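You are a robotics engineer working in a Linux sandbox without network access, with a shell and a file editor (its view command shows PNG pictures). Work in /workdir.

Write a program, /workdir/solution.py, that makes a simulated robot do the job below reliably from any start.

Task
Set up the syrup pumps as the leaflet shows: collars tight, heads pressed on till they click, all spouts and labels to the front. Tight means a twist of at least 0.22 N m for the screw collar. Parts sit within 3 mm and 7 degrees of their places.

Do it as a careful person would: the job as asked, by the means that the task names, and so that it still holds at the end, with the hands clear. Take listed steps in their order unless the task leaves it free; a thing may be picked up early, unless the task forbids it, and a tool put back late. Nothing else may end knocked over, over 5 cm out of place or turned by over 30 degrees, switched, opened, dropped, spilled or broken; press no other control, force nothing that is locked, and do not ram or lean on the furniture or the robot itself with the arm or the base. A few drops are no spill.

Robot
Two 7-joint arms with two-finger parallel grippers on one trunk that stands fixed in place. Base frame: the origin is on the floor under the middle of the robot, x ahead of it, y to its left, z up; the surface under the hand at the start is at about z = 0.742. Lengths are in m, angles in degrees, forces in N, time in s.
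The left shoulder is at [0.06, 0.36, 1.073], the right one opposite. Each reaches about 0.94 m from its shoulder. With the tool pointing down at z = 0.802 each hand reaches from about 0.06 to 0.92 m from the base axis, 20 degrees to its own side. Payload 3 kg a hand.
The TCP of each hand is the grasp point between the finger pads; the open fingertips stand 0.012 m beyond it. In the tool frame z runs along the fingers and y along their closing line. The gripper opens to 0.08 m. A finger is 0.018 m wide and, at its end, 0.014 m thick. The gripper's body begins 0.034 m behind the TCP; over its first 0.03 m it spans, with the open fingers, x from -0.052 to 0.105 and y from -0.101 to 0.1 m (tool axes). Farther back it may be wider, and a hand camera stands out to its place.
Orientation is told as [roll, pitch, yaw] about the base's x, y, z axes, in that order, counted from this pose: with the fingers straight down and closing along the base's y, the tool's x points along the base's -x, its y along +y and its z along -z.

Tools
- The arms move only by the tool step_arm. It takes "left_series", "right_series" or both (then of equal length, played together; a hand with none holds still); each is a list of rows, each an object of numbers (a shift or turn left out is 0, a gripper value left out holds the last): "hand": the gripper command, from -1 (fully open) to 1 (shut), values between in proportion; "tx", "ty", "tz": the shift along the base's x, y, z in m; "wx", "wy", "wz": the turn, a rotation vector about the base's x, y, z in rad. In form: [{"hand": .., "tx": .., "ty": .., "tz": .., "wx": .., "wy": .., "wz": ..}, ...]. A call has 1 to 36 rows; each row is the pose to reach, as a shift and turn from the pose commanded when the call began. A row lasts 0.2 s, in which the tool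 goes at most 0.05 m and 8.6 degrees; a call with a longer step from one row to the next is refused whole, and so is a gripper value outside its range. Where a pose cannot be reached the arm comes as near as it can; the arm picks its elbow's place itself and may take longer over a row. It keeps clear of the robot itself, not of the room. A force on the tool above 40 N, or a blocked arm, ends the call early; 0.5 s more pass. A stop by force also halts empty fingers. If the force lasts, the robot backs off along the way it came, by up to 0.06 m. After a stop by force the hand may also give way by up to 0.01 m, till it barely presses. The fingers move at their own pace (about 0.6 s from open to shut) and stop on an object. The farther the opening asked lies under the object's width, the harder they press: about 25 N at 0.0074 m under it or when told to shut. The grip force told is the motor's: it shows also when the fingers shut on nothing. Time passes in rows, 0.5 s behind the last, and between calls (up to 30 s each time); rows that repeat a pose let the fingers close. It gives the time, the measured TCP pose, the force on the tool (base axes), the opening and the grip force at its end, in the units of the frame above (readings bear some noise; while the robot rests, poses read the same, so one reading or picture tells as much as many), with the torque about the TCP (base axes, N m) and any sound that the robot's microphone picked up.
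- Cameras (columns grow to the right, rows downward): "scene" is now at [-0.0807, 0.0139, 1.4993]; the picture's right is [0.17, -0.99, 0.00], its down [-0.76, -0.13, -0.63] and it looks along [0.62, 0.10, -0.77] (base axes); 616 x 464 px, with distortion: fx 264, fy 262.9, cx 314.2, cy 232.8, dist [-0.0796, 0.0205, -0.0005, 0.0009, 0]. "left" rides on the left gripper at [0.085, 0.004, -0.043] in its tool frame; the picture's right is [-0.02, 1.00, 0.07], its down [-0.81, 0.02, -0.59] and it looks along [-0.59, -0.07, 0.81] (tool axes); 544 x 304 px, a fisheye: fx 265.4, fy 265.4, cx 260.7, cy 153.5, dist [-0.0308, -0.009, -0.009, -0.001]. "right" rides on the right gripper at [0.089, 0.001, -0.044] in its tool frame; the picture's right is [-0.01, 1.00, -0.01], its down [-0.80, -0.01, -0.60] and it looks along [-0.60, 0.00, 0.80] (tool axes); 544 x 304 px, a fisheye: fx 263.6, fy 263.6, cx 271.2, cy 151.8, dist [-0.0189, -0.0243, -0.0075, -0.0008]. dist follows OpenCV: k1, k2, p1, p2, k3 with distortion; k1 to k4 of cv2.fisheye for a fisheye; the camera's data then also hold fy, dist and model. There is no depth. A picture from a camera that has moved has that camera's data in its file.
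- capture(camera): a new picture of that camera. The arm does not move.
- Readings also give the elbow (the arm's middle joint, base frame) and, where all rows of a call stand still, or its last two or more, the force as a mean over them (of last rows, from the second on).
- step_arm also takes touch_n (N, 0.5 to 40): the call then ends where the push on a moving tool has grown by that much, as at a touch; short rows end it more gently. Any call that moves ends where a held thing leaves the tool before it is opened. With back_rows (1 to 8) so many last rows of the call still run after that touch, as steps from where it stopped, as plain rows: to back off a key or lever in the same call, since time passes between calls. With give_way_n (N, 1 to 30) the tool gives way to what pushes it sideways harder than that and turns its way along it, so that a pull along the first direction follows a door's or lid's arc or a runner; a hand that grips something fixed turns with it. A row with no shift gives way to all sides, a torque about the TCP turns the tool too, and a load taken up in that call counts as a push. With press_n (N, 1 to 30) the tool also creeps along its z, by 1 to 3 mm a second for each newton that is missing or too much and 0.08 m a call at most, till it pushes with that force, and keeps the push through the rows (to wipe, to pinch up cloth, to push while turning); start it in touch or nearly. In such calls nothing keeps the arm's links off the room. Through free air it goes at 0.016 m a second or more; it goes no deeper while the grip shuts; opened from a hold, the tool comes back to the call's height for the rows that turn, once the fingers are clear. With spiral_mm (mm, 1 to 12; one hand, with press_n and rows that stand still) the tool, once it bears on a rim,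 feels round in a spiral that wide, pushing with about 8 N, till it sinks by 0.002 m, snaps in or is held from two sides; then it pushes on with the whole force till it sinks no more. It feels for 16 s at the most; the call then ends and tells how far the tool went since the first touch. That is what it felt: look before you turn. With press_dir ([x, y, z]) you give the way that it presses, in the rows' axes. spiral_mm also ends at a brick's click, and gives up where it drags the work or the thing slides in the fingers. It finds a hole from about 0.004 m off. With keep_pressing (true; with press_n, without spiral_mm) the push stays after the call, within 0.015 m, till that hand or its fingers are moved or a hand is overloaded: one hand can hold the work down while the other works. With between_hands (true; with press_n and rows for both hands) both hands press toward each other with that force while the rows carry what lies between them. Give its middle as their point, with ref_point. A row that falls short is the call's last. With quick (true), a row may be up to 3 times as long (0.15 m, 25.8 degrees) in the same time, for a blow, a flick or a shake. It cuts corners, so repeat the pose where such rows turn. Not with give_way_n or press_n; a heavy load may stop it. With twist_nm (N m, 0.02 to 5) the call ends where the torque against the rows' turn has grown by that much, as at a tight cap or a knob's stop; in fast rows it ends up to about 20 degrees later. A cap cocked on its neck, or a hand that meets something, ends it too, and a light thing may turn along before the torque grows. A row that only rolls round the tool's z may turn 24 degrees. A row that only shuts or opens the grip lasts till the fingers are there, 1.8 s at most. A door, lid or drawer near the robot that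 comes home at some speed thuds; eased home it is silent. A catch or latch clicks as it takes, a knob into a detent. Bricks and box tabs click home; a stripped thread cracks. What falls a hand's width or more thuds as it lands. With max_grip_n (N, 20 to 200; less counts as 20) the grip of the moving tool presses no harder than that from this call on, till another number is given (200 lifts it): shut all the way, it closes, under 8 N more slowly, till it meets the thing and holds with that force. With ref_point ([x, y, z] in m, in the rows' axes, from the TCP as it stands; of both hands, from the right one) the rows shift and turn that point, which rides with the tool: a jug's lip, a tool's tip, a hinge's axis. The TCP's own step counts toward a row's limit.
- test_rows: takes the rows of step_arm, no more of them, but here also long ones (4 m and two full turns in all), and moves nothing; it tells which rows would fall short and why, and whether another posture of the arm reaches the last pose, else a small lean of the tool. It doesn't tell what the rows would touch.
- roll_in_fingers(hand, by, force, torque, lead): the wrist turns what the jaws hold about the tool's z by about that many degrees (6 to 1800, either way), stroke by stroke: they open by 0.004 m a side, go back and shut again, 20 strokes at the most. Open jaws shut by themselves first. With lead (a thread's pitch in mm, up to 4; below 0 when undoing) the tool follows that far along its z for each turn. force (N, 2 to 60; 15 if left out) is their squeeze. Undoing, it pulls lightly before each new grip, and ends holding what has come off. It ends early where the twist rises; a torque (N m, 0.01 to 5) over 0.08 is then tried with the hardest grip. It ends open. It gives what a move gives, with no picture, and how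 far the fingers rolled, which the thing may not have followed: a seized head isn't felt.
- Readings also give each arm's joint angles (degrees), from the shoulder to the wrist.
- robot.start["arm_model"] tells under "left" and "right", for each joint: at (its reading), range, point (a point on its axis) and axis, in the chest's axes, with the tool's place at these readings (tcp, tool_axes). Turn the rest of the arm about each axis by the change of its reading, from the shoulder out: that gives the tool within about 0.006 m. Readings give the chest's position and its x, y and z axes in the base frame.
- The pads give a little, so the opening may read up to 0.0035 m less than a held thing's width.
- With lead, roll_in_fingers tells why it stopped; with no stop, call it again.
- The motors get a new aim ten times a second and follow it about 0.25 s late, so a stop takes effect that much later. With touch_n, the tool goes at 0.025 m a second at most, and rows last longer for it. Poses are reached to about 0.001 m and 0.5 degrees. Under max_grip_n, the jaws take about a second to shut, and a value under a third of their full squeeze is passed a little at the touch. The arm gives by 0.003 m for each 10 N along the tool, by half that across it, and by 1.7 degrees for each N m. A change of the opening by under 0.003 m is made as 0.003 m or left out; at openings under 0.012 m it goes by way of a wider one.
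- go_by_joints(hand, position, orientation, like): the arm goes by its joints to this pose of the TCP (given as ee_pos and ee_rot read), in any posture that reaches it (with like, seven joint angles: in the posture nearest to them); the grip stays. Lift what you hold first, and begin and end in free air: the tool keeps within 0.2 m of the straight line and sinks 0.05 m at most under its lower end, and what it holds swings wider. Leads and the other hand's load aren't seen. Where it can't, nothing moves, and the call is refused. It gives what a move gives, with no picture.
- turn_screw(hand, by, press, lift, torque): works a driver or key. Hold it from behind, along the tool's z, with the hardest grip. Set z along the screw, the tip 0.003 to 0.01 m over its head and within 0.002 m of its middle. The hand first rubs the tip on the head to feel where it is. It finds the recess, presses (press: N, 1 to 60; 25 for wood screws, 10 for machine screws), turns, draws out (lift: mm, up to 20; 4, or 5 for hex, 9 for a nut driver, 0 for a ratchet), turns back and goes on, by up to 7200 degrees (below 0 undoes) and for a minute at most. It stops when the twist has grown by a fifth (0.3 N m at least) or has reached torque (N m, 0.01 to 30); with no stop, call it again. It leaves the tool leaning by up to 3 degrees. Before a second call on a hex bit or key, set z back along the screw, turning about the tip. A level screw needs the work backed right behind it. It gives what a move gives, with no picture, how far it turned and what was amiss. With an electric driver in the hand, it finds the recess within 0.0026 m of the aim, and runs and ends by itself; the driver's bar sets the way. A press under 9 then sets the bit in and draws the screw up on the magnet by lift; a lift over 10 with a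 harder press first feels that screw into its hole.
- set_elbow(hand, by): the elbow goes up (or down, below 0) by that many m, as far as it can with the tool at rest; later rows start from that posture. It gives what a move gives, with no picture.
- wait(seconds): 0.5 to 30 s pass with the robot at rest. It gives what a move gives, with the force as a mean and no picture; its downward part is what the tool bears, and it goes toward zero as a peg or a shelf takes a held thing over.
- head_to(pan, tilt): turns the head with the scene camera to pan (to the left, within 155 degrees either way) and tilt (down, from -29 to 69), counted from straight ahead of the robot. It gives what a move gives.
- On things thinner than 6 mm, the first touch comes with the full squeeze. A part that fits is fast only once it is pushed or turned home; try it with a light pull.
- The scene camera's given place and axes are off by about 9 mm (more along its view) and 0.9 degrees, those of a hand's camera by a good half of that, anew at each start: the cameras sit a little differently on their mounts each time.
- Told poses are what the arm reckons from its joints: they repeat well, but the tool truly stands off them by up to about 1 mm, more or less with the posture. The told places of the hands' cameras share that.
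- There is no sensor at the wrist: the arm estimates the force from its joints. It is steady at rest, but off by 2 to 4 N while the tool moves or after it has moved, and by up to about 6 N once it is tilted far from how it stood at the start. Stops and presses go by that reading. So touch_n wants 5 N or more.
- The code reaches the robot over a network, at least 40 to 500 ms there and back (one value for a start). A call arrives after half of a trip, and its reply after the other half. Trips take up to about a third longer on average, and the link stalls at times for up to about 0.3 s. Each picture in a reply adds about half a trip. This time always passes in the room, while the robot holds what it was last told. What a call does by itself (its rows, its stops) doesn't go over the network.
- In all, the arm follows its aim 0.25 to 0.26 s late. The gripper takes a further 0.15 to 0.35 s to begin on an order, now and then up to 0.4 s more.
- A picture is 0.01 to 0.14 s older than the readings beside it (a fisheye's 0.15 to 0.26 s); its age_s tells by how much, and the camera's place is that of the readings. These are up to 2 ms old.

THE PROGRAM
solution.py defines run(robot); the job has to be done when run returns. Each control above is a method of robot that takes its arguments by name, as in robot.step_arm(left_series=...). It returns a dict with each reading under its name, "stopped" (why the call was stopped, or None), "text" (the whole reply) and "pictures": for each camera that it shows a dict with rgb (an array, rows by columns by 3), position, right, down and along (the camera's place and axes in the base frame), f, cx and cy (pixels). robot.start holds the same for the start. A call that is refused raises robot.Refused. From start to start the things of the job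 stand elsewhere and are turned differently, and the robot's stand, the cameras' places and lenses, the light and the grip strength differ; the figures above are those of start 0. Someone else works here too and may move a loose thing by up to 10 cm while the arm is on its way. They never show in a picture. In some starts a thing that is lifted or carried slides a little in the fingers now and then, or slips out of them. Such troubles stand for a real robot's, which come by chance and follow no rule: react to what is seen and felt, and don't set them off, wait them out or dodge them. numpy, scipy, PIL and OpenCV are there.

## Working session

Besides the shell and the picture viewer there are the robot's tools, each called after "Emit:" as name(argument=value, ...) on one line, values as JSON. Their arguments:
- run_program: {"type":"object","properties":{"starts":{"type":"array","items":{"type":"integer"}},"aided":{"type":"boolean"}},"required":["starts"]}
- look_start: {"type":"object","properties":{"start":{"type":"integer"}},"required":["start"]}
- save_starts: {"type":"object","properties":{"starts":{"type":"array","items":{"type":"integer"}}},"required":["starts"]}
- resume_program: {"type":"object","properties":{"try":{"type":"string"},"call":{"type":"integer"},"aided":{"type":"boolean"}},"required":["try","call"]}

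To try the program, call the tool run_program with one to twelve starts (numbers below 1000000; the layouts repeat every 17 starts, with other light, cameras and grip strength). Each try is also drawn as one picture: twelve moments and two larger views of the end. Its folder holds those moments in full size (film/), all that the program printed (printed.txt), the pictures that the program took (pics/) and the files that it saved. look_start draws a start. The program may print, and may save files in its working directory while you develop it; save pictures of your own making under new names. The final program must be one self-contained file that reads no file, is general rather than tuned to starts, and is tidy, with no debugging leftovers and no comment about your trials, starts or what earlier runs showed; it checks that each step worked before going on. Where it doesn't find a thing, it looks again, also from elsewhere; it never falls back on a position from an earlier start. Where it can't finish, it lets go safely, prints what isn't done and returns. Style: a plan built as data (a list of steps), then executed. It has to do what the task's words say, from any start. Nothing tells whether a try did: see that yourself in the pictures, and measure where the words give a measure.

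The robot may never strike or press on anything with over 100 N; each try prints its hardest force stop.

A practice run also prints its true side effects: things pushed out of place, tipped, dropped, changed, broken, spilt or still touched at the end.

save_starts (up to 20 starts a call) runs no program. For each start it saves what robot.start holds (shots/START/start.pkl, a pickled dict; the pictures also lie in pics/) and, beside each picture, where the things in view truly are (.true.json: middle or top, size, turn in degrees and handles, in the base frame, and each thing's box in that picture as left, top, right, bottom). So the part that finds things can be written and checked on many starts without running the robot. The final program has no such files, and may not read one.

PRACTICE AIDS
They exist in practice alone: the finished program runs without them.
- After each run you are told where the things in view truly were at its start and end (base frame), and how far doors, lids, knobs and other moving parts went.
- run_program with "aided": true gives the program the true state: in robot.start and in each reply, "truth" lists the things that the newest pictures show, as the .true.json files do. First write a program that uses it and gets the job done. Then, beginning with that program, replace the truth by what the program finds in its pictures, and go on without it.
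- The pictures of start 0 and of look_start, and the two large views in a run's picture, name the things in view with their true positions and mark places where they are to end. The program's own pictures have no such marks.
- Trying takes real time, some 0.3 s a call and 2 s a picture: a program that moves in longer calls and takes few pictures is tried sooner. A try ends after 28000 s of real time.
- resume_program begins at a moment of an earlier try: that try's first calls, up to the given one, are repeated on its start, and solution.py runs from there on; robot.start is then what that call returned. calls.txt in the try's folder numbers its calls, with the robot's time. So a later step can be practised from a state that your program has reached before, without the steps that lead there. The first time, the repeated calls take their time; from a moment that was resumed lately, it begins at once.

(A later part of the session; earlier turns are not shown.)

```bash
cd /workdir && cat src/55_planning.py
```

```text
# ---------------------------------------------------------------------------------------------- grasp planning

def directions(axis, first, angles):
    return [apply(turn(axis, angle), first) for angle in angles]


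# Where each kind can be held: the point between the pads (mm), the closing directions, the width (mm), how far
# the point lies beyond the TCP (mm), a cost, and how far above its seat the part is let go in this grip (mm;
# inf: the grip is no good for seating it).
GRIPS = {
    "trough": [((x, 0, 14), [X], 3, 6.5, 2, 0) for x in (-24.4, 24.4)]
    + [((0, y, 13), [X], 51.8, 7.5, 0, 0) for y in (-BAY_PITCH / 2, BAY_PITCH / 2)]
    + [((x, 0, 9.5), [Z], 19, 3, 2, np.inf) for x in (-24.4, 24.4)],
    "plate": [((0, 0, 24), [Y], 51.6, 5, 0, 0), ((0, 0, 33), [X], 5.2, 7.5, 2, 6.5)]
    + [((0, 0, z), [Y], 51.6, depth, 1, 0) for z in (10, 18.6) for depth in (10.7, 13)],
    "bottle": [((0, 0, 119.5), [X, Y], 56, -30, 0, 0), ((0, 0, 112), directions(Z, Y, (0, 45, 90, 135)), 32.2, 5, 2, 0)]
    + [((s * 16 * axis[1], s * 16 * axis[0], 82), [axis], 56, 4, 1, 0) for axis in (X, Y) for s in (-1, 1)],
    "stem": [((0, 0, 132), directions(Z, Y, range(0, 180, 30)), 14.6, 2, 0, 0)],
    "collar": [((0, 0, z), directions(Z, Y, range(0, 180, 30)), 43.6, 7, 0, 0) for z in (16, 4.6)],
    "head": [((0, 0, 23.3), [Y], 33, 2, 0, 0), ((0, 0, 23.3), directions(Z, Y, (-35, 35)), 33, 2, 1, 0)]
    + [((0, 0, 13.3), [Z], 26.7, depth, 1, np.inf) for depth in (9, 12)]
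    + [((x, 0, 20.2 + x / 22), [Y], 7.4, 4, 2, np.inf) for x in (-40, -55)],
}
LEAST_GAP, LEAST_ROOM, AWKWARD = 3.5 * MM, 1.2 * MM, 6.0


@dataclass(eq=False)
class Grip:
    """A way to hold a part. tool is the TCP's pose in the part's frame; in a rough grip the part may turn."""
    tool: np.ndarray
    width: float
    cost: float = 0.0
    drop: float = 0.0
    rough: bool = False


@dataclass
class Leg:
    """One arm takes the part in this grip and brings it to this pose."""
    arm: Arm
    grip: Grip
    place: np.ndarray


def clearance(tool, opening, cloud):
    """How near the gripper comes to the cloud, up to 20 mm."""
    local = apply(inverse(tool), cloud)
    local = local[(local[:, 2] < 0.032) & (np.abs(local[:, :2]).max(1) < 0.135)]
    return gripper_shape(round(opening / MM)).distance(local).min(initial=0.02)


def gripper_cloud(tools, opening=FULL_OPENING):
    """Points all over the gripper, for one pose or for each of many."""
    tools = np.asarray(tools)
    return gripper_shape(round(opening / MM)).cloud @ tools[..., :3, :3].swapaxes(-1, -2) + tools[..., None, :3, 3]


def room_between(giving, getting):
    """How near two grippers come to each other when they hold the same part in these grips."""
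    giver = gripper_cloud(giving.tool, giving.width + 2 * LEAST_GAP)
    return clearance(getting.tool, getting.width + 4 * LEAST_GAP, giver)


def cheapest(costs, count):
    """The indices of the lowest finite costs."""
    order = np.argsort(costs, axis=None)[:min(count, np.isfinite(costs).sum())]
    return zip(*np.unravel_index(order, costs.shape))


@lru_cache(None)
def grips_of(kind, scale):
    """Each listed way to hold the part, from every direction in which the gripper gets there."""
    cloud, grips = scale * shape_of(kind).cloud, []
    for point, axes, width, depth, cost, drop in GRIPS[kind]:
        for axis, side, tilt in itertools.product(axes, (0, 180), range(0, 360, 15)):
            tool = (shift(np.array(point) * MM * scale) @ swing(Y, axis) @ turn(Z, side) @ turn(Y, tilt) @ DOWN
                    @ shift(-depth * MM * Z))
            grip = Grip(tool, width * MM * scale, cost, drop * MM)
            if clearance(tool, grip.width + 2 * LEAST_GAP, cloud) > 2 * MM:
                grips.append(grip)
    return grips


def rough_grip(part, x, y, z, yaw, lean, roll):
    """The grip with the fingertips' lower edge at this point (mm, from the part's middle), if it would hold."""
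    tool = (shift(part.middle + np.array([x, y, z]) * MM) @ turn(Z, yaw) @ turn(X, roll) @ turn(Y, lean)
            @ shift(np.array([np.clip(-lean, -9, 9), 0, FINGERTIP]) * MM) @ DOWN)
    tool = inverse(part.pose) @ tool
    skin = apply(inverse(tool), part.scale * part.shape.skin)
    between = np.abs(skin - 3 * MM * Z)[:, ::2].max(1) < 9 * MM
    if not between.any():
        return None
    across, facing = skin[between, 1], part.shape.skin_normals[between] @ tool[:3, 1]
    low, high = across.min(), across.max()
    square = min(facing[across > high - 3 * MM].max(), -facing[across < low + 3 * MM].min())
    tool, opening = tool @ shift((low + high) / 2 * Y), high - low + 2 * LEAST_GAP
    if square < 0.8 or opening > FULL_OPENING or clearance(tool, opening, part.scale * part.shape.cloud) < 1 * MM:
        return None
    bite = FINGERTIP * MM - skin[between, 2].min()
    cost = 15 * (1 - square) + 50 * abs(skin[:, 0].mean()) + 2 * rises(bite, 6 * MM, 2 * MM)
    return Grip(tool, high - low, cost, rough=True)


class Planner:
    """Chooses the arm and the grip for bringing a part somewhere, with a change of grip on the way if need be."""

    def __init__(self, world, arms):
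        self.world, self.arms = world, arms
        self.troubled = []

    @contextmanager
    def trying(self, tool):
        """Notes the tool's pose as one to avoid if the work there runs into trouble."""
        self.troubled.append(tool)
        yield
        self.troubled.pop()

    def troubles_at(self, tools, within=0.015):
        """How often the work has run into trouble near each of the poses."""
        offsets = [inverse(tool) @ tools for tool in self.troubled]
        return sum((np.linalg.norm(offset[..., :3, 3], axis=-1) < within) & (offset.trace(0, -2, -1) > 3.85)
                   for offset in offsets)

    def costs(self, part, places, grips, aloft=False):
        """How awkward it is for each arm to hold the part at each place in each grip (inf: impossible)."""
        table, cloud, distances = self.world.table, self.world.cloud([part]), self.world.distance_field([part])
        tools = (np.array(places)[:, None] @ np.array([grip.tool for grip in grips])).reshape(-1, 4, 4)
        openings = np.tile([grip.width + 2 * LEAST_GAP for grip in grips], len(places))
        lowest = [part.at(place).corners[:, 2].min() for place in places]
        lifts = np.repeat(np.maximum(table + 0.195 - np.array(lowest), 0.02), len(grips))
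        _, firsts, copies = np.unique(np.column_stack([tools.reshape(-1, 16), openings]).round(4) + 0.0, axis=0,
                                      return_index=True, return_inverse=True)
        tools, openings, lifts = tools[firsts], openings[firsts], lifts[firsts]
        costs = np.full((len(self.arms), len(tools)), np.inf)
        for cost, arm in zip(costs, self.arms):
            inward = -arm.outward * tools[:, 1, 2]
            tried = np.flatnonzero((tools[:, 2, 2] < 0.1) & (inward > (0.45 if aloft else -0.8)))
            lifted = tools[tried] + lifts[tried, None, None] * (shift(Z) - pose())
            spare = np.min([arm.spare(tools[tried], distances), arm.spare(tools[tried] @ shift(-0.06 * Z)),
                            arm.spare(lifted)], axis=0)
            cost[tried] = np.where(spare > 4, 1.5 * rises(spare, 30, 4), np.inf)
        for i in np.flatnonzero(np.isfinite(costs).any(0)):
            above_table = gripper_cloud(tools[i], openings[i])[:, 2].min() > table + 0.5 * MM
            room = clearance(tools[i], openings[i], cloud) if above_table else 0.0
            lean = 0.0 if aloft else angle_between(tools[i, :3, 2], -Z)
            costs[:, i] += 2 * rises(room, 10 * MM, 0) ** 2 + lean / 12 if room > LEAST_ROOM else np.inf
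        costs += 4 * ~self.world.off_the_walls(tools) + 2 * self.troubles_at(tools)
        return costs[:, copies.ravel()].reshape(len(self.arms), len(places), len(grips))

    def seating_costs(self, part, goals, grips):
        """As costs, for the poses at which the part is let go."""
        costs = np.full((len(self.arms), len(goals), len(grips)), np.inf)
        for drop in {grip.drop for grip in grips} - {np.inf}:
            same = [i for i, grip in enumerate(grips) if grip.drop == drop]
            costs[..., same] = self.costs(part, [shift(drop * Z) @ goal for goal in goals], [grips[i] for i in same])
        return costs

    def direct(self, part, grips, costs, places):
        """The cheapest single leg, if there is one; a long way for the joints adds to the cost."""
        legs = []
        for arm, place, grip in cheapest(costs, 60):
            leg = Leg(self.arms[arm], grips[grip], places[place])
            first, last = leg.arm.kinematics.solve([part.pose @ leg.grip.tool, leg.place @ leg.grip.tool])[0]
            legs.append((costs[arm, place, grip] + np.abs(last - first).max() / 8, leg))
        return [min(legs, key=lambda entry: entry[0])[1]] if legs else []

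    def meeting(self, part, giver, grips):
        """The handiest pose in the air for passing the part from the one grip to the other, with its cost."""
        facing = swing(grips[1].tool[:3, 2] - grips[0].tool[:3, 2], self.arms[giver].outward * Y)
        stops = [shift((0.5, 0, self.world.table + 0.36)) @ turn(Z, yaw) @ turn(Y, roll) @ facing
                 @ shift(-part.scale * part.shape.middle) for yaw in (-15, 0, 15) for roll in range(0, 360, 15)]
        costs = self.costs(part, stops, grips, aloft=True)
        totals = costs[giver, :, 0] + costs[1 - giver, :, 1]
        return stops[totals.argmin()], totals.min()

    def handed_over(self, part, grips, taking, leaving, places):
        """The cheapest two legs with a handover in the air between them, if there are any."""
        costs, options = taking[:, 0, :, None] + leaving.min(1)[::-1, None], []
        for pair in np.argwhere(np.isfinite(costs).any(0)):
            room = room_between(*(grips[i] for i in pair))
            costs[:, pair[0], pair[1]] += -300 * room if room > 4 * MM else np.inf
        for giver, first, second in cheapest(costs, 40):
            stop, cost = self.meeting(part, giver, [grips[first], grips[second]])
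            options.append((costs[giver, first, second] + cost, Leg(self.arms[giver], grips[first], stop),
                            Leg(self.arms[1 - giver], grips[second], places[leaving[1 - giver, :, second].argmin()])))
        cost, *legs = min(options, key=lambda option: option[0], default=[np.inf])
        return legs if cost < np.inf else []

    def pulled_clear(self, part, rests):
        """A leg to one of the rests in any grip that gets at the part. Random grips are varied toward more room."""
        cloud, distances = self.world.cloud([part]), self.world.distance_field([part])
        picker = np.random.default_rng(len(self.troubled))
        points = (picker.choice(part.to_base(part.shape.cloud), 3000) - part.middle) / MM
        trials, found = np.hstack([points, picker.uniform(-1, 1, (3000, 3)) * (180, 50, 15)]), []
        for _ in range(7):
            fresh = [(trial, grip) for trial in trials for grip in [rough_grip(part, *trial)] if grip]
            tools = np.array([part.pose @ grip.tool for _, grip in fresh]).reshape(-1, 4, 4)
            for i in np.flatnonzero(np.max([arm.spare(tools, distances) for arm in self.arms], 0) > 8):
                opening = fresh[i][1].width + 2 * LEAST_GAP
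                room = min(clearance(tools[i], opening, cloud), 2.5 * MM,
                           gripper_cloud(tools[i], opening)[:, 2].min() - self.world.table + 1.5 * MM)
                found.append((fresh[i][1].cost - 2 * room / MM, *fresh[i]))
            found.sort(key=lambda entry: entry[0])
            best = list({(entry[1][3] // 30, entry[1][4] // 30): entry for entry in reversed(found)}.values())
            best = sorted(best, key=lambda entry: entry[0])[:12]
            if not best:
                return []
            trials = np.repeat([trial for _, trial, _ in best], 80, axis=0)
            trials += picker.normal(size=trials.shape) * picker.uniform(size=(len(trials), 1)) * (6, 6, 2, 12, 8, 4)
        grips = [grip for _, _, grip in best]
        taking = self.costs(part, [part.pose], grips) + [grip.cost for grip in grips]
        return self.direct(part, grips, taking + self.costs(part, shift(15 * MM * Z) @ rests, grips), rests)

    def legs(self, part, goals):
        """The legs to one of the goals, or else to a place on the table where the part can be taken anew.

        Also returns whether they end at a goal."""
        grips = grips_of(part.kind, part.scale)
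        own = np.array([grip.cost for grip in grips])
        taking = self.costs(part, [part.pose], grips) + own
        seating = self.seating_costs(part, goals, grips)
        if (taking + seating).min() < AWKWARD:
            return self.direct(part, grips, taking + seating, goals), True
        useful = np.flatnonzero(np.isfinite(np.minimum(taking, seating)).any((0, 1)))
        grips, own, taking, seating = [grips[i] for i in useful], own[useful], taking[..., useful], seating[..., useful]
        rests = self.world.free_places(part)
        resting = self.costs(part, rests, grips)
        onward = (resting + own + seating.min(1, keepdims=True)).min((0, 2), keepdims=True)
        if (taking + resting + onward).min() < (2 * taking + seating).min() - 2:
            return self.direct(part, grips, taking + resting + onward, rests), False
        legs = (self.direct(part, grips, taking + seating, goals)
                or self.handed_over(part, grips, taking, seating + own, goals))
        if legs:
            return legs, True
        legs = (self.handed_over(part, grips, taking, resting + own + onward, rests)
                or self.direct(part, grips, taking + resting, rests) or self.pulled_clear(part, rests))
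        if not legs:
            raise Impasse(f"the fingers can't get at the {part.kind}")
        return legs, False

    def opening_for(self, part, tool, width):
        """The opening that leaves the fingers most room, both toward the part and toward other things."""
        cloud = self.world.cloud(but=[part])
        openings = [min(width + 2 * gap, FULL_OPENING) for gap in (LEAST_GAP, 5 * MM, 7 * MM, 9 * MM)]
        return max(openings, key=lambda opening: min((opening - width) / 2, clearance(tool, opening, cloud)))
```

```bash
cd /workdir && grep -h "legs.*False" runs/029*/log.txt runs/031*/log.txt | cut -c1-150; echo; dev/L 034_start58 1360 1760 170 | grep -v "step_arm" | head -70
```

```text
[832]    legs [('left', 32, 1, 'lean', 15, [0.69, -0.07, 0.745])] False from [0.799 0.324 0.758]
[346]    legs [('right', 57, 1, 'lean', 0, [0.374, 0.061, 0.761])] False from [ 0.712 -0.033  0.761]
[373]    legs [('left', 57, 1, 'lean', 60, [0.42, 0.1, 0.732])] False from [0.42  0.1   0.761]
[531]    legs [('right', 44, 0, 'lean', 30, [0.37, -0.11, 0.732])] False from [ 0.293 -0.428  0.742]
[88]    legs [('right', 47, np.float64(0.1), 'rough', 4, [0.61, -0.29, 0.735])] False from [ 0.582 -0.486  0.756]
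[182]    legs [('right', 5, 2, 'lean', 0, [0.61, -0.29, 0.735])] False from [ 0.565 -0.415  0.754]
[206]    legs [('right', 46, np.float64(0.5), 'rough', 8, [0.61, -0.29, 0.735])] False from [ 0.569 -0.415  0.756]
[1003]    legs [('left', 30, 1, 'lean', 0, [0.57, 0.149, 0.735])] False from [0.847 0.207 0.747]
[141]    legs [('right', 48, 0, 'lean', 15, [0.64, -0.13, 0.736])] False from [0.554 0.003 0.758]
[932]    legs [('left', 31, 1, 'lean', 15, [0.685, -0.135, 0.736])] False from [0.666 0.422 0.747]
[104]    legs [('right', 46, 0, 'lean', 0, [0.53, -0.32, 0.732])] False from [ 0.586 -0.267  0.754]
[879]    legs [('left', 22, np.float64(0.6), 'rough', 2, [0.607, -0.017, 0.752])] False from [0.717 0.383 0.751]
[267]    legs [('right', 50, 0, 'lean', 0, [0.7, -0.39, 0.731])] False from [0.638 0.133 0.791]
[83]    legs [('left', 46, 0, 'lean', 0, [0.55, -0.06, 0.748])] False from [ 0.572 -0.139  0.77 ]

[1363] wind_up 0.45: -0.08 0.12 0.03 0.16 0.46 0.46 0.42 0.07
[1373] remeasure True 0.44 0.45 moved 1.0 5.0 err 0.1 0.3 0.0 yaw -0 tilt 0/0
[1373] remeasure True 0.52 0.53 moved 0.9 0.3 err 0.2 0.1 -0.5 yaw -0 tilt 0/0
[1373] remeasure True 0.41 0.44 moved 1.0 0.3 err 0.1 0.3 -1.2 yaw 0 tilt 0/0
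[1373] STEP seat head (bay 1) t 3069 cpu 459
[1380] confirm True 0.8 0.8 0.79 moved 0.4 0.1 err 0.6 -0.6 0.2 yaw -0 tilt 0/0
[1380] legs [('left', 30, 1, 'lean', 0, [0.716, -0.034, 0.882])] True from [0.737 0.075 0.76 ]
[1389] confirm True 0.69 0.73 0.74 moved 0.7 0.0 err 0.7 0.0 0.2 yaw -0 tilt 0/0
[1393] INJECT head 163 0.71
[1394] ## seat head (bay 1): head was let fall
[1396] recovered
[1407] remeasure True 0.51 0.5 moved 0.3 2.3 err -0.3 -0.2 0.0 yaw 0 tilt 0/0
[1428] search_for moved 156.4 179.7 err 0.1 0.1 0.5 yaw -0 tilt 180/180
[1428] -> [0.738 0.059 0.747]
[1440] remeasure True 0.73 0.74 moved 0.4 0.1 err 0.1 0.5 0.5 yaw -0 tilt 180/180
[1440] legs [('left', 21, np.float64(0.0), 'rough', 9, [0.776, 0.276, 0.76])] False from [0.738 0.06 0.747]
[1444] confirm True 0.61 0.62 0.67 moved 0.1 0.2 err 0.1 0.6 0.5 yaw -0 tilt 180/180
[1450] measure_load 0.66 0.66 0.6 max 0.66 moved 0.4 0.6 err -0.0 0.2 0.7 yaw 0 tilt 179/180
[1467] remeasure True 0.78 0.8 moved 1.1 0.6 err 0.3 -0.2 0.5 yaw -0 tilt 180/180
[1467] legs [('left', 21, np.float64(0.0), 'rough', 1, [0.777, 0.277, 0.76])] False from [0.76 0.299 0.747]
[1471] confirm True 0.68 0.69 0.82 moved 0.3 0.2 err 0.3 0.2 0.5 yaw -1 tilt 180/180
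[1477] measure_load 0.69 0.71 0.79 max 0.79 moved 0.2 0.4 err -0.0 -0.2 0.3 yaw -1 tilt 180/180
[1494] remeasure True 0.8 0.82 moved 0.4 0.0 err 0.3 -0.2 0.5 yaw -0 tilt 180/180
[1494] legs [('left', 21, np.float64(0.0), 'rough', 2, [0.777, 0.277, 0.76])] False from [0.76 0.3 0.747]
[1498] confirm True 0.68 0.69 0.8 moved 0.3 0.1 err 0.3 0.1 0.5 yaw -1 tilt 180/180
[1504] measure_load 0.73 0.75 0.81 max 0.81 moved 0.2 0.3 err 0.5 -0.4 0.3 yaw -0 tilt 180/180
[1521] remeasure True 0.78 0.81 moved 0.6 0.1 err 0.2 -0.6 0.5 yaw -0 tilt 180/180
[1521] legs [('left', 21, np.float64(0.0), 'rough', 1, [0.777, 0.277, 0.76])] False from [0.76 0.299 0.747]
[1525] confirm True 0.65 0.67 0.81 moved 0.3 0.2 err 0.1 -0.3 0.5 yaw -1 tilt 180/180
[1531] measure_load 0.7 0.72 0.81 max 0.81 moved 0.1 0.4 err 0.5 0.2 0.5 yaw -1 tilt 180/180
[1548] remeasure True 0.78 0.81 moved 0.3 0.5 err -0.1 -0.5 0.5 yaw 0 tilt 180/180
[1548] legs [('left', 21, np.float64(0.0), 'rough', 1, [0.777, 0.277, 0.76])] False from [0.76 0.3 0.747]
[1552] confirm True 0.68 0.7 0.82 moved 0.3 0.2 err -0.1 -0.1 0.5 yaw -0 tilt 180/180
[1558] measure_load 0.68 0.71 0.76 max 0.76 moved 0.5 0.0 err 0.5 0.4 0.5 yaw 0 tilt 180/180
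[1575] remeasure True 0.77 0.79 moved 0.6 0.1 err 0.2 0.4 0.5 yaw -0 tilt 180/180
[1575] legs [('left', 21, np.float64(0.0), 'rough', 1, [0.777, 0.277, 0.76])] False from [0.76 0.299 0.747]
[1579] confirm True 0.68 0.69 0.81 moved 0.3 0.1 err 0.0 0.6 0.5 yaw -0 tilt 180/180
[1585] measure_load 0.7 0.73 0.79 max 0.79 moved 0.3 0.7 err 0.1 0.4 0.5 yaw 0 tilt 179/180
[1602] remeasure True 0.79 0.82 moved 0.4 0.6 err 0.4 -0.2 0.5 yaw 0 tilt 180/180
[1602] legs [('left', 21, np.float64(0.0), 'rough', 2, [0.777, 0.277, 0.76])] False from [0.76 0.3 0.747]
[1606] confirm True 0.69 0.71 0.83 moved 0.2 0.2 err 0.5 0.1 0.5 yaw 0 tilt 180/180
[1612] measure_load 0.68 0.69 0.75 max 0.75 moved 0.3 0.3 err 0.1 0.6 0.3 yaw 0 tilt 180/180
[1629] remeasure True 0.78 0.79 moved 0.7 0.1 err 0.5 -0.5 0.5 yaw -0 tilt 180/180
[1629] legs [('left', 21, np.float64(0.0), 'rough', 1, [0.777, 0.277, 0.76])] False from [0.761 0.3 0.747]
[1633] confirm True 0.66 0.67 0.79 moved 0.4 0.2 err 0.5 -0.1 0.5 yaw -1 tilt 180/180
[1639] measure_load 0.7 0.72 0.79 max 0.79 moved 0.3 0.1 err -0.1 -0.1 0.8 yaw -1 tilt 180/180
[1656] remeasure True 0.79 0.81 moved 0.6 0.1 err 0.2 -0.5 0.5 yaw -1 tilt 180/180
[1656] legs [('left', 21, np.float64(0.0), 'rough', 2, [0.777, 0.277, 0.76])] False from [0.76 0.299 0.747]
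[1660] confirm True 0.71 0.72 0.84 moved 0.4 0.2 err 0.1 -0.1 0.5 yaw -1 tilt 180/180
[1666] measure_load 0.69 0.7 0.76 max 0.76 moved 0.4 0.3 err 0.2 0.7 1.0 yaw 0 tilt 180/180
[1683] remeasure True 0.78 0.8 moved 5.9 0.3 err 0.7 -0.4 0.5 yaw 0 tilt 180/180
[1683] legs [('left', 21, np.float64(0.0), 'rough', 1, [0.777, 0.276, 0.76])] False from [0.755 0.303 0.747]
[1687] confirm True 0.66 0.67 0.79 moved 0.2 0.1 err 0.6 -0.2 0.5 yaw -0 tilt 180/180
[1693] measure_load 0.71 0.73 0.78 max 0.78 moved 0.5 0.5 err 0.7 0.2 1.0 yaw -0 tilt 180/179
[1710] remeasure True 0.79 0.82 moved 0.9 0.3 err 0.7 -0.6 0.5 yaw -0 tilt 180/180
[1710] legs [('left', 21, np.float64(0.0), 'rough', 1, [0.776, 0.276, 0.76])] False from [0.761 0.299 0.747]
[1714] confirm True 0.66 0.68 0.81 moved 0.2 0.1 err 0.7 -0.4 0.5 yaw -0 tilt 180/180
[1720] measure_load 0.7 0.73 0.8 max 0.8 moved 0.5 0.4 err -0.1 -0.1 0.8 yaw 0 tilt 180/180
[1737] remeasure True 0.79 0.81 moved 0.8 0.2 err 0.6 -0.6 0.5 yaw -0 tilt 180/180
[1737] legs [('left', 21, np.float64(0.0), 'rough', 3, [0.776, 0.276, 0.76])] False from [0.761 0.299 0.747]
[1741] confirm True 0.66 0.66 0.78 moved 0.3 0.2 err 0.5 -0.2 0.5 yaw -1 tilt 180/180
[1747] measure_load 0.72 0.75 0.82 max 0.82 moved 0.4 0.4 err 0.7 0.2 0.7 yaw -1 tilt 180/180
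[1754] ## BUDGET seat head (bay 1)
[1756] recovered
[1756] STEP seat head (bay 2) t 4065 cpu 724
```

```bash
cd /workdir && cat src/40_world.py
```

```text
# ---------------------------------------------------------------------------------------------- the work area

NOMINAL_TABLE, NOMINAL_SCALE = 0.742, 0.97
WORK_AREA = np.array([(0.2, -0.62), (1.02, 0.8)])

# The things to find, with how many there are of each, in the order in which they are best told apart.
INVENTORY = {"bottle": 3, "stand": 1, "holder": 1, "board": 1, "trough": 1, "plate": 3, "stem": 3, "collar": 3,
             "head": 3}

# For each kind: the search grid (mm), the yaws to try, and the ways it can rest as (roll, pitch, mm above the table).
SEARCHES = {
    "rack": (8, range(-88, 92, 4), [(0, 0, 0)]),
    "leaflet foot": (8, range(-45, 48, 3), [(0, 0, 0)]),
    "stand": (8, range(-90, 90, 5), [(0, 0, 0)]),
    "holder": (5, range(-90, 90, 3), [(0, 0, 0)]),
    "board": (6, range(-90, 90, 5), [(0, 0, 0)]),
    "trough": (4, range(-90, 90, 3), [(0, 0, 0)]),
    "plate": (3, range(-90, 90, 10), [(0, 0, 5), (0, 90, 0), (0, 90, 15)]),
    "bottle": (6, range(0, 360, 10), [(0, 0, 0), (0, 90, 0)]),
    "stem": (4, range(0, 360, 6), [(0, 0, 6), (0, 83, 0), (0, 105, 0)]),
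    "collar": (4, range(0, 180, 15), [(0, 0, 0), (0, 90, 0)]),
    "head": (3, range(0, 360, 5), [(0, 0, 0), (0, 0, 12), (0, 15, 0), (0, 15, 12), (0, -12, 12),
                                   (75, -7, 0), (-75, -7, 0), (180, 0, 0)]),
}

# The heights of the print on the front face and of a plain patch beside it (mm), and the turns that change nothing
# but the print's place.
PRINTS = {"bottle": ((52, 80), (36, 44), [turn(Z, angle) for angle in (0, 90, 180, 270)]),
          "plate": ((21.5, 27.5), (31.5, 34.5), [pose(), turn(Z, 180), turn(X, 180), turn(Y, 180)])}

# The merits from which the rack and other things count as found in a search, and as confirmed by close views.
RACK_FOUND, FOUND, CONFIRMED = 0.38, 0.1, 0.22

# The share of a thing that has to show its colour.
LEAST_COLOUR = {"vivid": 0.08, "white": 0.18, "dark": 0.5, "wood": 0.0}


class World:
    """What is known of the table and the things on it."""

    def __init__(self):
        self.table, self.table_slack, self.scale = NOMINAL_TABLE, 10 * MM, NOMINAL_SCALE
        self.outline = self.bare = None
        self.known = []

    def bodies(self, *kinds, but=()):
        return [body for body in self.known if (not kinds or body.kind in kinds) and body not in but]

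    def new_body(self, kind):
        return Body(kind, shape_of(kind), shift(self.table * Z), self.scale, COLOURS[kind])

    def resize(self, factor, rise):
        for body in self.known:
            body.scale *= factor
            body.pose = shift(((body.pose[2, 3] - self.table) * (factor - 1) + rise) * Z) @ body.pose
        self.scale *= factor
        self.table += rise

    def cloud(self, but=()):
        """Points all over the known things."""
        return np.vstack([np.empty((0, 3))] + [body.to_base(body.shape.cloud) for body in self.bodies(but=but)])

    def distance_field(self, but=()):
        """A function that tells how far points are from the table and from the things near them."""
        tree = KDTree(self.cloud(but)[::3])
        return lambda points: np.minimum(tree.query(points, distance_upper_bound=0.08)[0], points[..., 2] - self.table)

    def headroom(self, points, but=()):
        """How far each point lies above the height at which it can pass over everything near it."""
        cell, corner, cloud = 0.01, np.array([-0.5, -1.2]), self.cloud(but)
        heights = np.full((240, 240), self.table + (0.125 if len(self.bodies("stem")) == 3 else 0.175))
        np.maximum.at(heights, tuple(((cloud[:, :2] - corner) / cell).astype(int).T), cloud[:, 2])
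        cells = np.moveaxis(((points[..., :2] - corner) / cell).astype(int), -1, 0)
        return points[..., 2] - ndimage.maximum_filter(heights, 7)[tuple(cells)] - 0.02

    def resting(self, body, roll, pitch, height):
        """The body's pose when it rests this way over the base's origin."""
        tipped = body.at(turn(Y, pitch) @ turn(X, roll))
        lowest = tipped.corners[:, 2].min()
        return shift((*-tipped.middle[:2], self.table + height * MM * body.scale - lowest)) @ tipped.pose

    def toppled(self, body):
        """The body once it has tipped onto the likeliest face on which it can lie on the table."""
        faces, down = body.shape.resting_faces, -body.pose[2, :3]
        tipped = body.turned(swing(faces[np.argmax(faces @ (*down, 10)), :3], down), body.shape.middle)
        return body.at(shift((self.table - tipped.corners[:, 2].min()) * Z) @ tipped.pose)

    def settle(self, body, views, others):
        """As fit, for a roughly found thing at rest. It stands level or lies flat unless it clearly does not."""
        def overlap(trial):
            points = trial.to_base(trial.shape.cloud) + 2.5 * MM * Z
            return -min(other.distance(points).min(initial=0) for other in others)

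        if body.kind not in SEATS:
            return fit(body, views, others, LEVEL_SLACK, (20, 20, 14, *FAR))
        level = fit(body, views, others, LEVEL_SLACK, FAR[1:])
        tipped = body.at(body.pose)
        free = fit(tipped, views, others, FREE_SLACK, FAR[2:])
        before, after = body.corners[:, 2], tipped.corners[:, 2]
        changed = np.abs(after - before).max() > (6 * MM if after.min() < before.min() - 2.5 * MM else 4 * MM)
        clearly = free > level + 0.08 and (changed or level < 0.25) and overlap(tipped) < overlap(body) + 3 * MM
        if body.on_a_face and not clearly:
            return level
        flat, merits = self.toppled(tipped), {tipped: free}
        if flat.matches(tipped, 8 * MM):
            merits[flat] = fit(flat, views, others, LEVEL_SLACK, FAR[3:])
        best = flat if merits.get(flat, -1) > 0.65 * free and overlap(flat) < 1.5 * MM else tipped
        body.pose = best.pose
        return merits[best]

    def find_table(self, views):
        """Notes the outline of the table top, and points in the midst of its bare stretches."""
        grid = np.stack(np.meshgrid(np.arange(0.1, 1.3, 0.01), np.arange(-0.8, 1.0, 0.01), [self.table]), -1)[:, :, 0]
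        bare = ndimage.binary_opening(colour_volume(views, "table", [], grid) > 0.15, np.ones((5, 5)))
        patches = ndimage.label(bare)[0]
        large = (np.bincount(patches.ravel()) > 200)[patches] & bare
        if not large.any():
            raise Trouble("the table top is not in sight")
        self.outline = ConvexHull(grid[large, :2]).equations
        self.bare = grid[ndimage.distance_transform_edt(large) > 3]

    def inside_table(self, points, front=True):
        """How far each point lies within the table's edges, with or without the edge that faces the robot."""
        edges = self.outline[front | (self.outline[:, 0] > -0.7)]
        return -(points[..., :2] @ edges[:, :2].T + edges[:, 2]).max(-1)

    def off_the_walls(self, tools):
        """At which of the poses the hand and the wrist keep away from whatever stands round the table."""
        return self.inside_table(tip_and_wrist(tools), front=False).min(0) > 0.05

    def free_places(self, body):
        """Poses in which the body can be put down with room round it: upright, or lying as it does."""
        cloud = self.cloud(but=[body])[::7]
        apart = np.linalg.norm(self.bare[:, None, :2] - cloud[:, :2], axis=2) - 0.06 * (cloud[:, 2] > self.table + 0.04)
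        room = np.minimum(apart.min(1), self.inside_table(self.bare)) - body.shape.radius
        merit = np.minimum(room, 0.04) - 0.15 * np.linalg.norm(self.bare[:, :2] - (0.52, 0), axis=1)
        spots = []
        for point in self.bare[np.argsort(-merit)]:
            if len(spots) < 5 and all(np.linalg.norm(point - spot) > 0.07 for spot in spots):
                spots.append(point)
        rests = [self.resting(body, *SEARCHES[body.kind][2][body.kind == "stem"][:2], 0)]
        if body.pose[2, 2] < 0.8:
            rests.append(shift(body.middle * (-1, -1, 0)) @ self.toppled(body).pose)
        return [shift(spot * (1, 1, 0)) @ turn(Z, yaw) @ rest
                for spot in spots for yaw in range(0, 360, 30) for rest in rests]

    def candidates(self, kind, views, count, region=WORK_AREA, but=()):
        """The places on the table where the colours suggest a thing of this kind."""
        body, (cell, yaws, rests) = self.new_body(kind), SEARCHES[kind]
        rests = [self.resting(body, *rest) for rest in rests]
        found = search(body, rests, yaws, views, self.bodies(but=but), region, cell * MM)
        chosen = []
        for trial in (body.at(place) for _, place in found):
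            crowd = sum(gap_between(trial.pose, other.pose)[0] < 0.03 for other in chosen)
            if len(chosen) < count and crowd < min(len(rests), 4) and self.inside_table(trial.middle) > -0.01:
                chosen.append(trial)
        return with_look_alikes(chosen)

    def leaning_places(self, kind, views, region, but=()):
        """The places where the views suggest a thing of this kind that need not rest flat."""
        others, corners = self.bodies(but=but), np.column_stack([region, self.table + np.array([-0.002, 0.2])])
        trials = with_look_alikes(tumbled(self.new_body(kind), views, others, *corners))
        for trial in trials:
            fit(trial, nearest_views(views, trial, others), others, 2 * FREE_SLACK, FAR)
            if kind in ("plate", "collar") and trial.pose[2, 2] < 0:
                trial.pose = trial.turned(turn(X, 180), trial.shape.middle).pose
        return [trial for trial in trials if trial.corners[:, 2].min() > self.table - 4 * MM]

    def stock_places(self, kind, views, but=()):
        """The places in the stem stand or the plate holder where a thing of this kind may be."""
        body = self.new_body(kind)
        if kind == "stem":
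            return [body.at(stand.pose @ shift(np.array([0, y, STAND_FOOT]) * MM * self.scale))
                    for stand in self.bodies("stand") for y in (-STAND_PITCH, 0, STAND_PITCH)]
        places = [holder.pose @ shift(np.array([0, y, HOLDER_FOOT]) * MM * self.scale)
                  for holder in self.bodies("holder") for y in range(-96, 97, 8)]
        if kind != "plate" or not places:
            return []
        scores = colour_contrast(body, places, views, self.bodies(but=but))
        return [body.at(places[i]) for i in np.flatnonzero(scores > 0.4 * scores.max())]

    def seat_pose(self, kind, base, bay):
        """Where a part belongs: upright on its base, and turned like the rack."""
        seat, rack = SEATS[kind], self.bodies("rack")[0]
        y = BAYS[bay] if base.kind == "rack" else 0.0
        point = base.to_base(np.array([seat.x, y, seat.z]) * MM)
        if base.kind == "stem":
            point[:2] = base.to_base(SEATS["head"].z * MM * Z)[:2]
        return pose(rack.pose[:3, :3], point)

    def seat_places(self, kind, but=()):
        """The seats into which a part of this kind may have fallen."""
        bases = self.bodies(SEATS[kind].base, but=but) if kind in SEATS else []
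        return [self.new_body(kind).at(self.seat_pose(kind, base, bay))
                for base in bases for bay in range(3 if base.kind == "rack" else 1)]

    def best_of(self, trials, views, count=1, but=()):
        """Fits the trials to the views and returns the best ones that don't overlap anything."""
        others, merits, chosen = self.bodies(but=but), {}, []
        for trial in trials:
            near = nearest_views(views, trial, others)
            edges = self.settle(trial, near, others) * (1 if trial.on_a_face else 0.85)
            merits[trial] = edges * np.sqrt(max(colour_contrast(trial, [trial.pose], near, others)[0], 0))
        for trial in sorted(trials, key=merits.get, reverse=True):
            inner = probe_points(trial, 6 * MM)[0]
            if (merits[trial] > max([FOUND] + [0.5 * merits[best] for best in chosen])
                    and all(np.mean(other.distance(inner) < -2 * MM) < 0.2 for other in others
                            if (trial.kind, other.kind) != ("stem", "bottle") or trial.pose[2, 2] < 0.9)
                    and all(np.mean(other.distance(inner) < 2 * MM) < 0.2 for other in chosen)):
                chosen.append(trial)
        return chosen[:count]

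    def gather(self, kind, views):
        """Adds those things of this kind that are not known yet, as far as the views show them."""
        for attempt in range(INVENTORY[kind] + 1):
            missing = INVENTORY[kind] - len(self.bodies(kind))
            if missing:
                trials = self.candidates(kind, views, 6 + 4 * missing) if attempt else self.stock_places(kind, views)
                self.known += self.best_of(trials, views, missing)

    def start_from(self, rack, views):
        """Calibrates from scratch on this guess of the rack's place; returns how well the views then agree."""
        self.table, self.scale, self.known = rack.pose[2, 3], rack.scale, [rack.at(rack.pose)]
        for view in views:
            view.wobble, view.mount.error = np.zeros(6), pose()
        calibrate(self, views, self.known, (20, 14, 10, 7, 5, 4, 3))
        return fit(self.known[0], views, [], STILL_SLACK, (3, 3))

    def find_rack(self, views):
        """Forgets all things and looks for the rack."""
        self.table, self.table_slack, self.scale, self.known = NOMINAL_TABLE, 10 * MM, NOMINAL_SCALE, []
        learn_table_tint(views, self.table)
        self.find_table(views)
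        merits = {rack.at(place): self.start_from(rack.at(place), views)
                  for rack in self.candidates("rack", views, 10) for place in (rack.pose, rack.pose @ turn(Z, 180))}
        if not merits or self.start_from(max(merits, key=merits.get), views) < RACK_FOUND:
            raise Trouble("the rack is not in sight")

    def find_leaflet(self, views):
        """Looks for the leaflet anew. It stands behind the rack and has a size of its own."""
        others = self.bodies(but=self.bodies("leaflet"))
        region = np.array([(self.bodies("rack")[0].pose[0, 3] + 0.05, -0.3), (1.15, 0.8)])
        trials = [replace(self.new_body("leaflet"), pose=foot.pose, scale=scale)
                  for foot in self.candidates("leaflet foot", views, 3, region, self.bodies("leaflet"))
                  for scale in np.arange(0.88, 1.14, 0.04)]
        merits = [fit(trial, nearest_views(views, trial, others), others, 4 * LEVEL_SLACK, (24, 24, 16, 16, 10, 8))
                  for trial in trials]
        if trials and max(merits) > 0.5:
            self.known = others + [trials[np.argmax(merits)]]

    def tint_of(self, body, views, but=()):
        points, others = probe_points(body, 6 * MM, 200)[0], self.bodies(but=[body, *but])
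        logs = np.vstack([colour_logs(view.sample(view.image, view.project(points)[0]))[view.unhidden(points, others)]
                          - view.mount.table_tint for view in nearest_views(views, body, others)])
        strength = np.linalg.norm(logs[:, :2], axis=1)
        return np.median(logs[strength >= np.percentile(strength, 40)], axis=0)

    def tell_flavours(self, three, views):
        for body in three:
            body.tint = self.tint_of(body, views)
        for body, flavour in zip(three, flavours_of([body.tint for body in three])):
            body.flavour = flavour

    def find_again(self, part, views, radius):
        """Looks for the part round its last place, and for whatever else is gone there; returns if it is found."""
        region = np.clip([part.middle[:2] - radius, part.middle[:2] + radius], *WORK_AREA)

        def within(body):
            return np.all(body.middle[:2] == np.clip(body.middle[:2], *region))

        gone = [body for body in filter(within, self.bodies(*INVENTORY, but=[part]))
                if not body.fast and seems_gone(body, views, self.bodies(but=[body]), bare=0.15)]
        queue, found = sorted([part, *gone], key=lambda body: body.kind in SEATS), {}
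        while queue:
            body, kind = queue[0], queue[0].kind
            trials = list(filter(within, [body.at(body.pose), *self.seat_places(kind, queue)]))
            trials += self.stock_places(kind, views, queue) + self.candidates(kind, views, 12, region, queue)
            count = sum(other.kind == kind for other in queue)
            best = self.best_of(trials, views, count, queue)
            trials = [new for new in self.leaning_places(kind, views, region, queue) if not any(map(new.matches, best))]
            found[body] = self.best_of(best + trials, views, count, queue)
            if body.tint is not None:
                found[body].sort(key=lambda trial: np.linalg.norm(self.tint_of(trial, views, queue) - body.tint))
            if found[body]:
                body.pose, body.lost = found[body][0].pose, False
            queue.pop(0).steady = False
        return bool(found[part])

    def open_points(self, body):
        """Points on the body that no other thing encloses."""
        points = body.to_base(body.shape.cloud[::len(body.shape.cloud) // 60])
        free = np.min([other.distance(points) for other in self.bodies(but=[body])], axis=0) > 0
        return points[free] if free.sum() > 3 else points

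    def confirm(self, body, views):
        """Whether the views show the body where it is thought to be; if so, they refine its pose a little."""
        others, still, moved = self.bodies(but=[body]), body.at(body.pose), body.at(body.pose)
        least, bare = (CONFIRMED, 0.015) if len(views) > 1 else (CONFIRMED / 2, 0.12)
        merit = fit(still, views, others, STILL_SLACK, NEAR)
        if merit < least or seems_gone(still, views, others, bare):
            return False
        if self.settle(moved, views, others) > merit + 0.15 and not still.matches(moved, 7 * MM):
            return False
        body.pose = still.pose
        return True

    def remeasure(self, body, views):
        """Fits a body that may have moved by a little; returns whether the views show it."""
        others, seen = self.bodies(but=[body]), body.at(body.pose)
        merit = self.settle(seen, views, others)
        if body.fast and seems_gone(seen, views, others, bare=0.015):
            merit = fit(seen, views, others, FREE_SLACK, FAR[2:])
        body.steady = merit > CONFIRMED and not seems_gone(seen, views, others, bare=0.015)
        if body.steady:
            body.pose = seen.pose
        return body.steady


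def seems_gone(body, views, others, bare):
    """Whether the views show too little of the body's colour in its place, or more than this share of bare table."""
    points = probe_points(body, 6 * MM, 400)[0]
    sights = [(view, view.project(points)[0], view.unhidden(points, others)) for view in views]
    own, table = (np.concatenate([view.sample(view.colours[colour], pixels)[seen] for view, pixels, seen in sights])
                  for colour in (body.colour, "table"))
    return own.sum() < LEAST_COLOUR[body.colour] * (len(own) - 30) or table.sum() > bare * max(len(table), 200)


def faces_of(body):
    """The body turned in each way that changes nothing but the place of its print."""
    return [body.turned(rotation, body.shape.middle) for rotation in PRINTS[body.kind][2]]


def print_patches(body):
    """Grids of points on the body's print, and on a plain patch of the same face."""
    grids = [np.meshgrid(body.shape.low[0] / MM, np.linspace(-17, 17, 68), np.linspace(*heights, 6))
             for heights in PRINTS[body.kind][:2]]
    return body.to_base(np.moveaxis(grids, 1, -1)[:, :, 0] * MM)


def label_score(view, colours, seen):
    """A label is paler than the bottle beside it."""
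    vivid = np.linalg.norm((colour_logs(colours) - view.mount.table_tint)[..., :2] - 0.1, axis=-1)
    printed, plain = np.average(vivid, (1, 2), seen)
    return rises(printed / plain, 1, 0.5)


def lettering_score(colours):
    """Letters show as stripes along their line."""
    line = np.log(colours[0, ..., 2] + 20).mean(1)
    fine, coarse = (ndimage.gaussian_filter1d(line, blur, mode="nearest") for blur in (1.5, 6))
    return rises(np.std(fine - coarse), 0.015, 0.042)


def print_score(body, views, others):
    """How surely the print is where the model has it (0 to 1); unseen, it is less likely to be upside down."""
    points, weight = print_patches(body), 0.2
    total = weight * (0.5 if body.pose[2, 2] > -0.5 else 0.3)
    for view in views:
        sight = view.eye - points[0].mean((0, 1))
        clarity = (-unit(sight) @ body.pose[:3, 0] - 0.38) / np.linalg.norm(sight)
        if clarity > 0:
            seen = view.unhidden(points.reshape(-1, 3), others, 1.5 * MM).reshape(points.shape[:-1])
            if seen.mean((1, 2)).min() > (0.9 if body.kind == "plate" else 0.6):
                colours = view.sample(view.image, view.project(points)[0])
                score = lettering_score(colours) if body.kind == "plate" else label_score(view, colours, seen)
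                total, weight = total + clarity * score, weight + clarity
    return total / weight


def flavours_of(tints):
    """Berry is the reddest of three tints, and honey the yellower and brighter of the other two."""
    berry = np.argmax(np.dot(tints, (1, -1, 0)))
    maple, honey = (i for i in np.argsort(np.dot(tints, (-2, 1, 1.5))) if i != berry)
    names = {berry: "berry", maple: "maple", honey: "honey"}
    return [names[i] for i in range(3)]


def leaflet_panel(leaflet, rows=60, columns=120):
    """A grid of points over the leaflet's last panel, which shows the station from above."""
    across, up = np.meshgrid(np.linspace(-8, -198, columns), np.linspace(0.32, 0.01, rows))
    return leaflet.to_base(np.stack([144 * up, across, 265 * up], -1) * MM)


def read_leaflet(leaflet, view):
    """The flavours from left to right, or None if the drawing does not show clearly."""
    logs = colour_logs(view.sample(view.image, view.project(leaflet_panel(leaflet))[0]))
    logs -= np.median(logs[logs[..., 2] > np.percentile(logs[..., 2], 70)], axis=0)
    ink = ndimage.binary_opening(logs[..., 2] < -0.2, np.ones((5, 5)))
    rows, columns = np.flatnonzero(ink.mean(1) > 0.3), np.flatnonzero(ink.mean(0) > 0.4)
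    if not (35 < len(rows) < 56 and 62 < len(columns) < 88):
        return None
    bottles = logs[rows[len(rows) // 12:len(rows) * 5 // 12]][:, columns[5:-5]]
    tints = []
    for bottle in np.array_split(bottles, 3, axis=1):
        strength = np.linalg.norm(bottle[..., :2], axis=-1) * np.exp(bottle[..., 2])
        tints.append(bottle[strength >= np.percentile(strength, 80)].mean(0))
    return flavours_of(tints) if np.linalg.norm(np.array(tints)[:, :2], axis=1).min() > 0.12 else None
```

```bash
cd /workdir && sed -n 1,200p dev/tools.py | grep -n "def \|class " ; grep -n "head" src/10_models.py; sed -n '/class Run/,/^def /p' dev/tools.py | head -60
```

```text
5:def overlay(v,bodies,sc=2,others=None,reach=None,crop=None,flip=True):
17:def grid(ims,cols,out):
22:def truth_bodies(truth):
29:def tool_of(r,h): return pose(Rotation.from_euler('xyz',r[h+'_ee_rot'],degrees=True).as_matrix(),r[h+'_ee_pos'])@DOWN
31:def load_survey(n):
37:def labels(v,flip=True):
40:def load_cal(n):
44:def best_views(b,V,k=1): return sorted([v for v in V if v.unhidden(b.to_base(b.shape.corners),[]).all()] or V,key=lambda v:np.linalg.norm(v.eye-b.middle))[:k]
46:def paramfit(P,mk,inst,reaches,slack=LEVEL_SLACK,spacing=4.):
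65:def line_pose(bs,z):
67:def err(b,T):
72:def load_found(n): return [Body(k,shape_of(k),p,s,COLOURS[k],f) for k,f,p,s in pickle.load(open(f'/workdir/tmp/found{n}.pkl','rb'))]
73:def crops(b,views,oth,size=95,sc=2,reach=None):
79:class Run:
81:    def __init__(s,name):
87:    def view(s,c):
89:    def truth(s,c): return s.log[c-1][2].get('truth')
90:    def at(s,c,tag=None):
92:    def state(s,x):
96:def fake_rig(r,W):
97:    class F: start=r.start; Refused=KeyError
12:           "collar": "dark", "head": "dark"}
33:        "head": ([lathe((10.4, 0), (11.4, 1), (11.4, 21)),
class Run:
    """Run('014_start3'): .view(call) .world(i snap) .snaps .truth(call)"""
    def __init__(s,name):
        s.name=name; d=pickle.load(open(glob.glob(f'/workdir/runs/*{name}/log.pkl')[-1],'rb')); s.__dict__.update(log=d['log'],snaps=d['snaps'],start=d['start'],w=d['world'],homes=d.get('homes'))
        s.M={h:Mount(e,True,t) for h,(e,t) in d['mounts'].items()}; s.caps=[i+1 for i,l in enumerate(s.log) if l[0]=='capture']
        cur=dict(s.start)
        for l in s.log: cur.update(l[2]); l[2].update({k:v for k,v in cur.items() if k.startswith(('left_','right_'))})
    @lru_cache(40)
    def view(s,c):
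        n,k,d=s.log[c-1]; h=k['camera']; p=d['pictures'][h]; v=View({**p,'rgb':cv2.imdecode(p['rgb'],1)},s.M[h],tool_of(d,h),d[h+'_width']); v.call=c; v.side=h; return v
    def truth(s,c): return s.log[c-1][2].get('truth')
    def at(s,c,tag=None):
        return s.state([x for x in s.snaps if x[0]<=c and tag in(None,x[1])][-1])
    def state(s,x):
        W=World(); W.table,W.scale,W.outline,W.bare=(*s.w,None)[:4]; W.table_slack=1e-6
        W.known=[Body(k,shape_of(k),p,sc,COLOURS[k],f,*r) for k,f,p,sc,*r in x[2]]
        return W,(W.known[x[3]] if x[3] is not None else None),[s.view(i) for i in x[4]]
def fake_rig(r,W):
```

```bash
cd /workdir && cat tmp/th.py; cat dev/p
```

```text
import sys; sys.path.insert(0,'/workdir/dev')
from tools import *
for kind in sys.argv[1:]:
  r=Run('025_start18'); W,p,v=r.at(1421,'remeasure'); rig=fake_rig(r,W); m=p.middle
  if kind!='head':
    W,_,_=r.state([x for x in r.snaps if x[1]=='step'][{'plate':1,'bottle':4,'stem':7,'collar':10,'trough':0}[kind]]); rig=fake_rig(r,W); p=W.bodies(kind)[0]; m=W.free_places(p)[0][:3,3]
  goal=W.seat_pose(kind,max(W.bodies(SEATS[kind].base),key=lambda b:b.middle[1]),0)
  for rest in {'head':[(75,-7),(180,0)],'plate':[(0,90),(0,-90),(180,0)],'bottle':[(0,90),(90,0)],'stem':[(0,83)],'collar':[(0,90)],'trough':[(0,90),(0,180)]}[kind]:
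    for yaw in range(10,360,90):
      p.pose=shift(m*(1,1,0))@turn(Z,yaw)@W.resting(p,*rest,0); p.pose=W.toppled(p).pose; t=time.process_time()
      try: legs,ok=rig.planner.legs(p,[goal@turn(Z,s) for s in SEATS[kind].spins])
      except Trouble as e: print(e); continue
      print(kind,rest,yaw,ok,[(l.arm.side,round(l.grip.width*1e3),round(angle_between((l.place@l.grip.tool)[:3,2],-Z))) for l in legs],'take lean',round(angle_between((p.pose@legs[0].grip.tool)[:3,2],-Z)),'up',legs[-1].place[2,2].round(1),len(legs)>1 and round(room_between(*[l.grip for l in legs])*1e3),'%.0fs'%(time.process_time()-t))
#!/bin/bash
# dev/p <<'E' python E : run a snippet with tools imported
cd /workdir; (echo "import sys; sys.path.insert(0,'/workdir/dev'); from tools import *"; cat) > tmp/_s$$.py; python3 tmp/_s$$.py "$@"; rm tmp/_s$$.py
```

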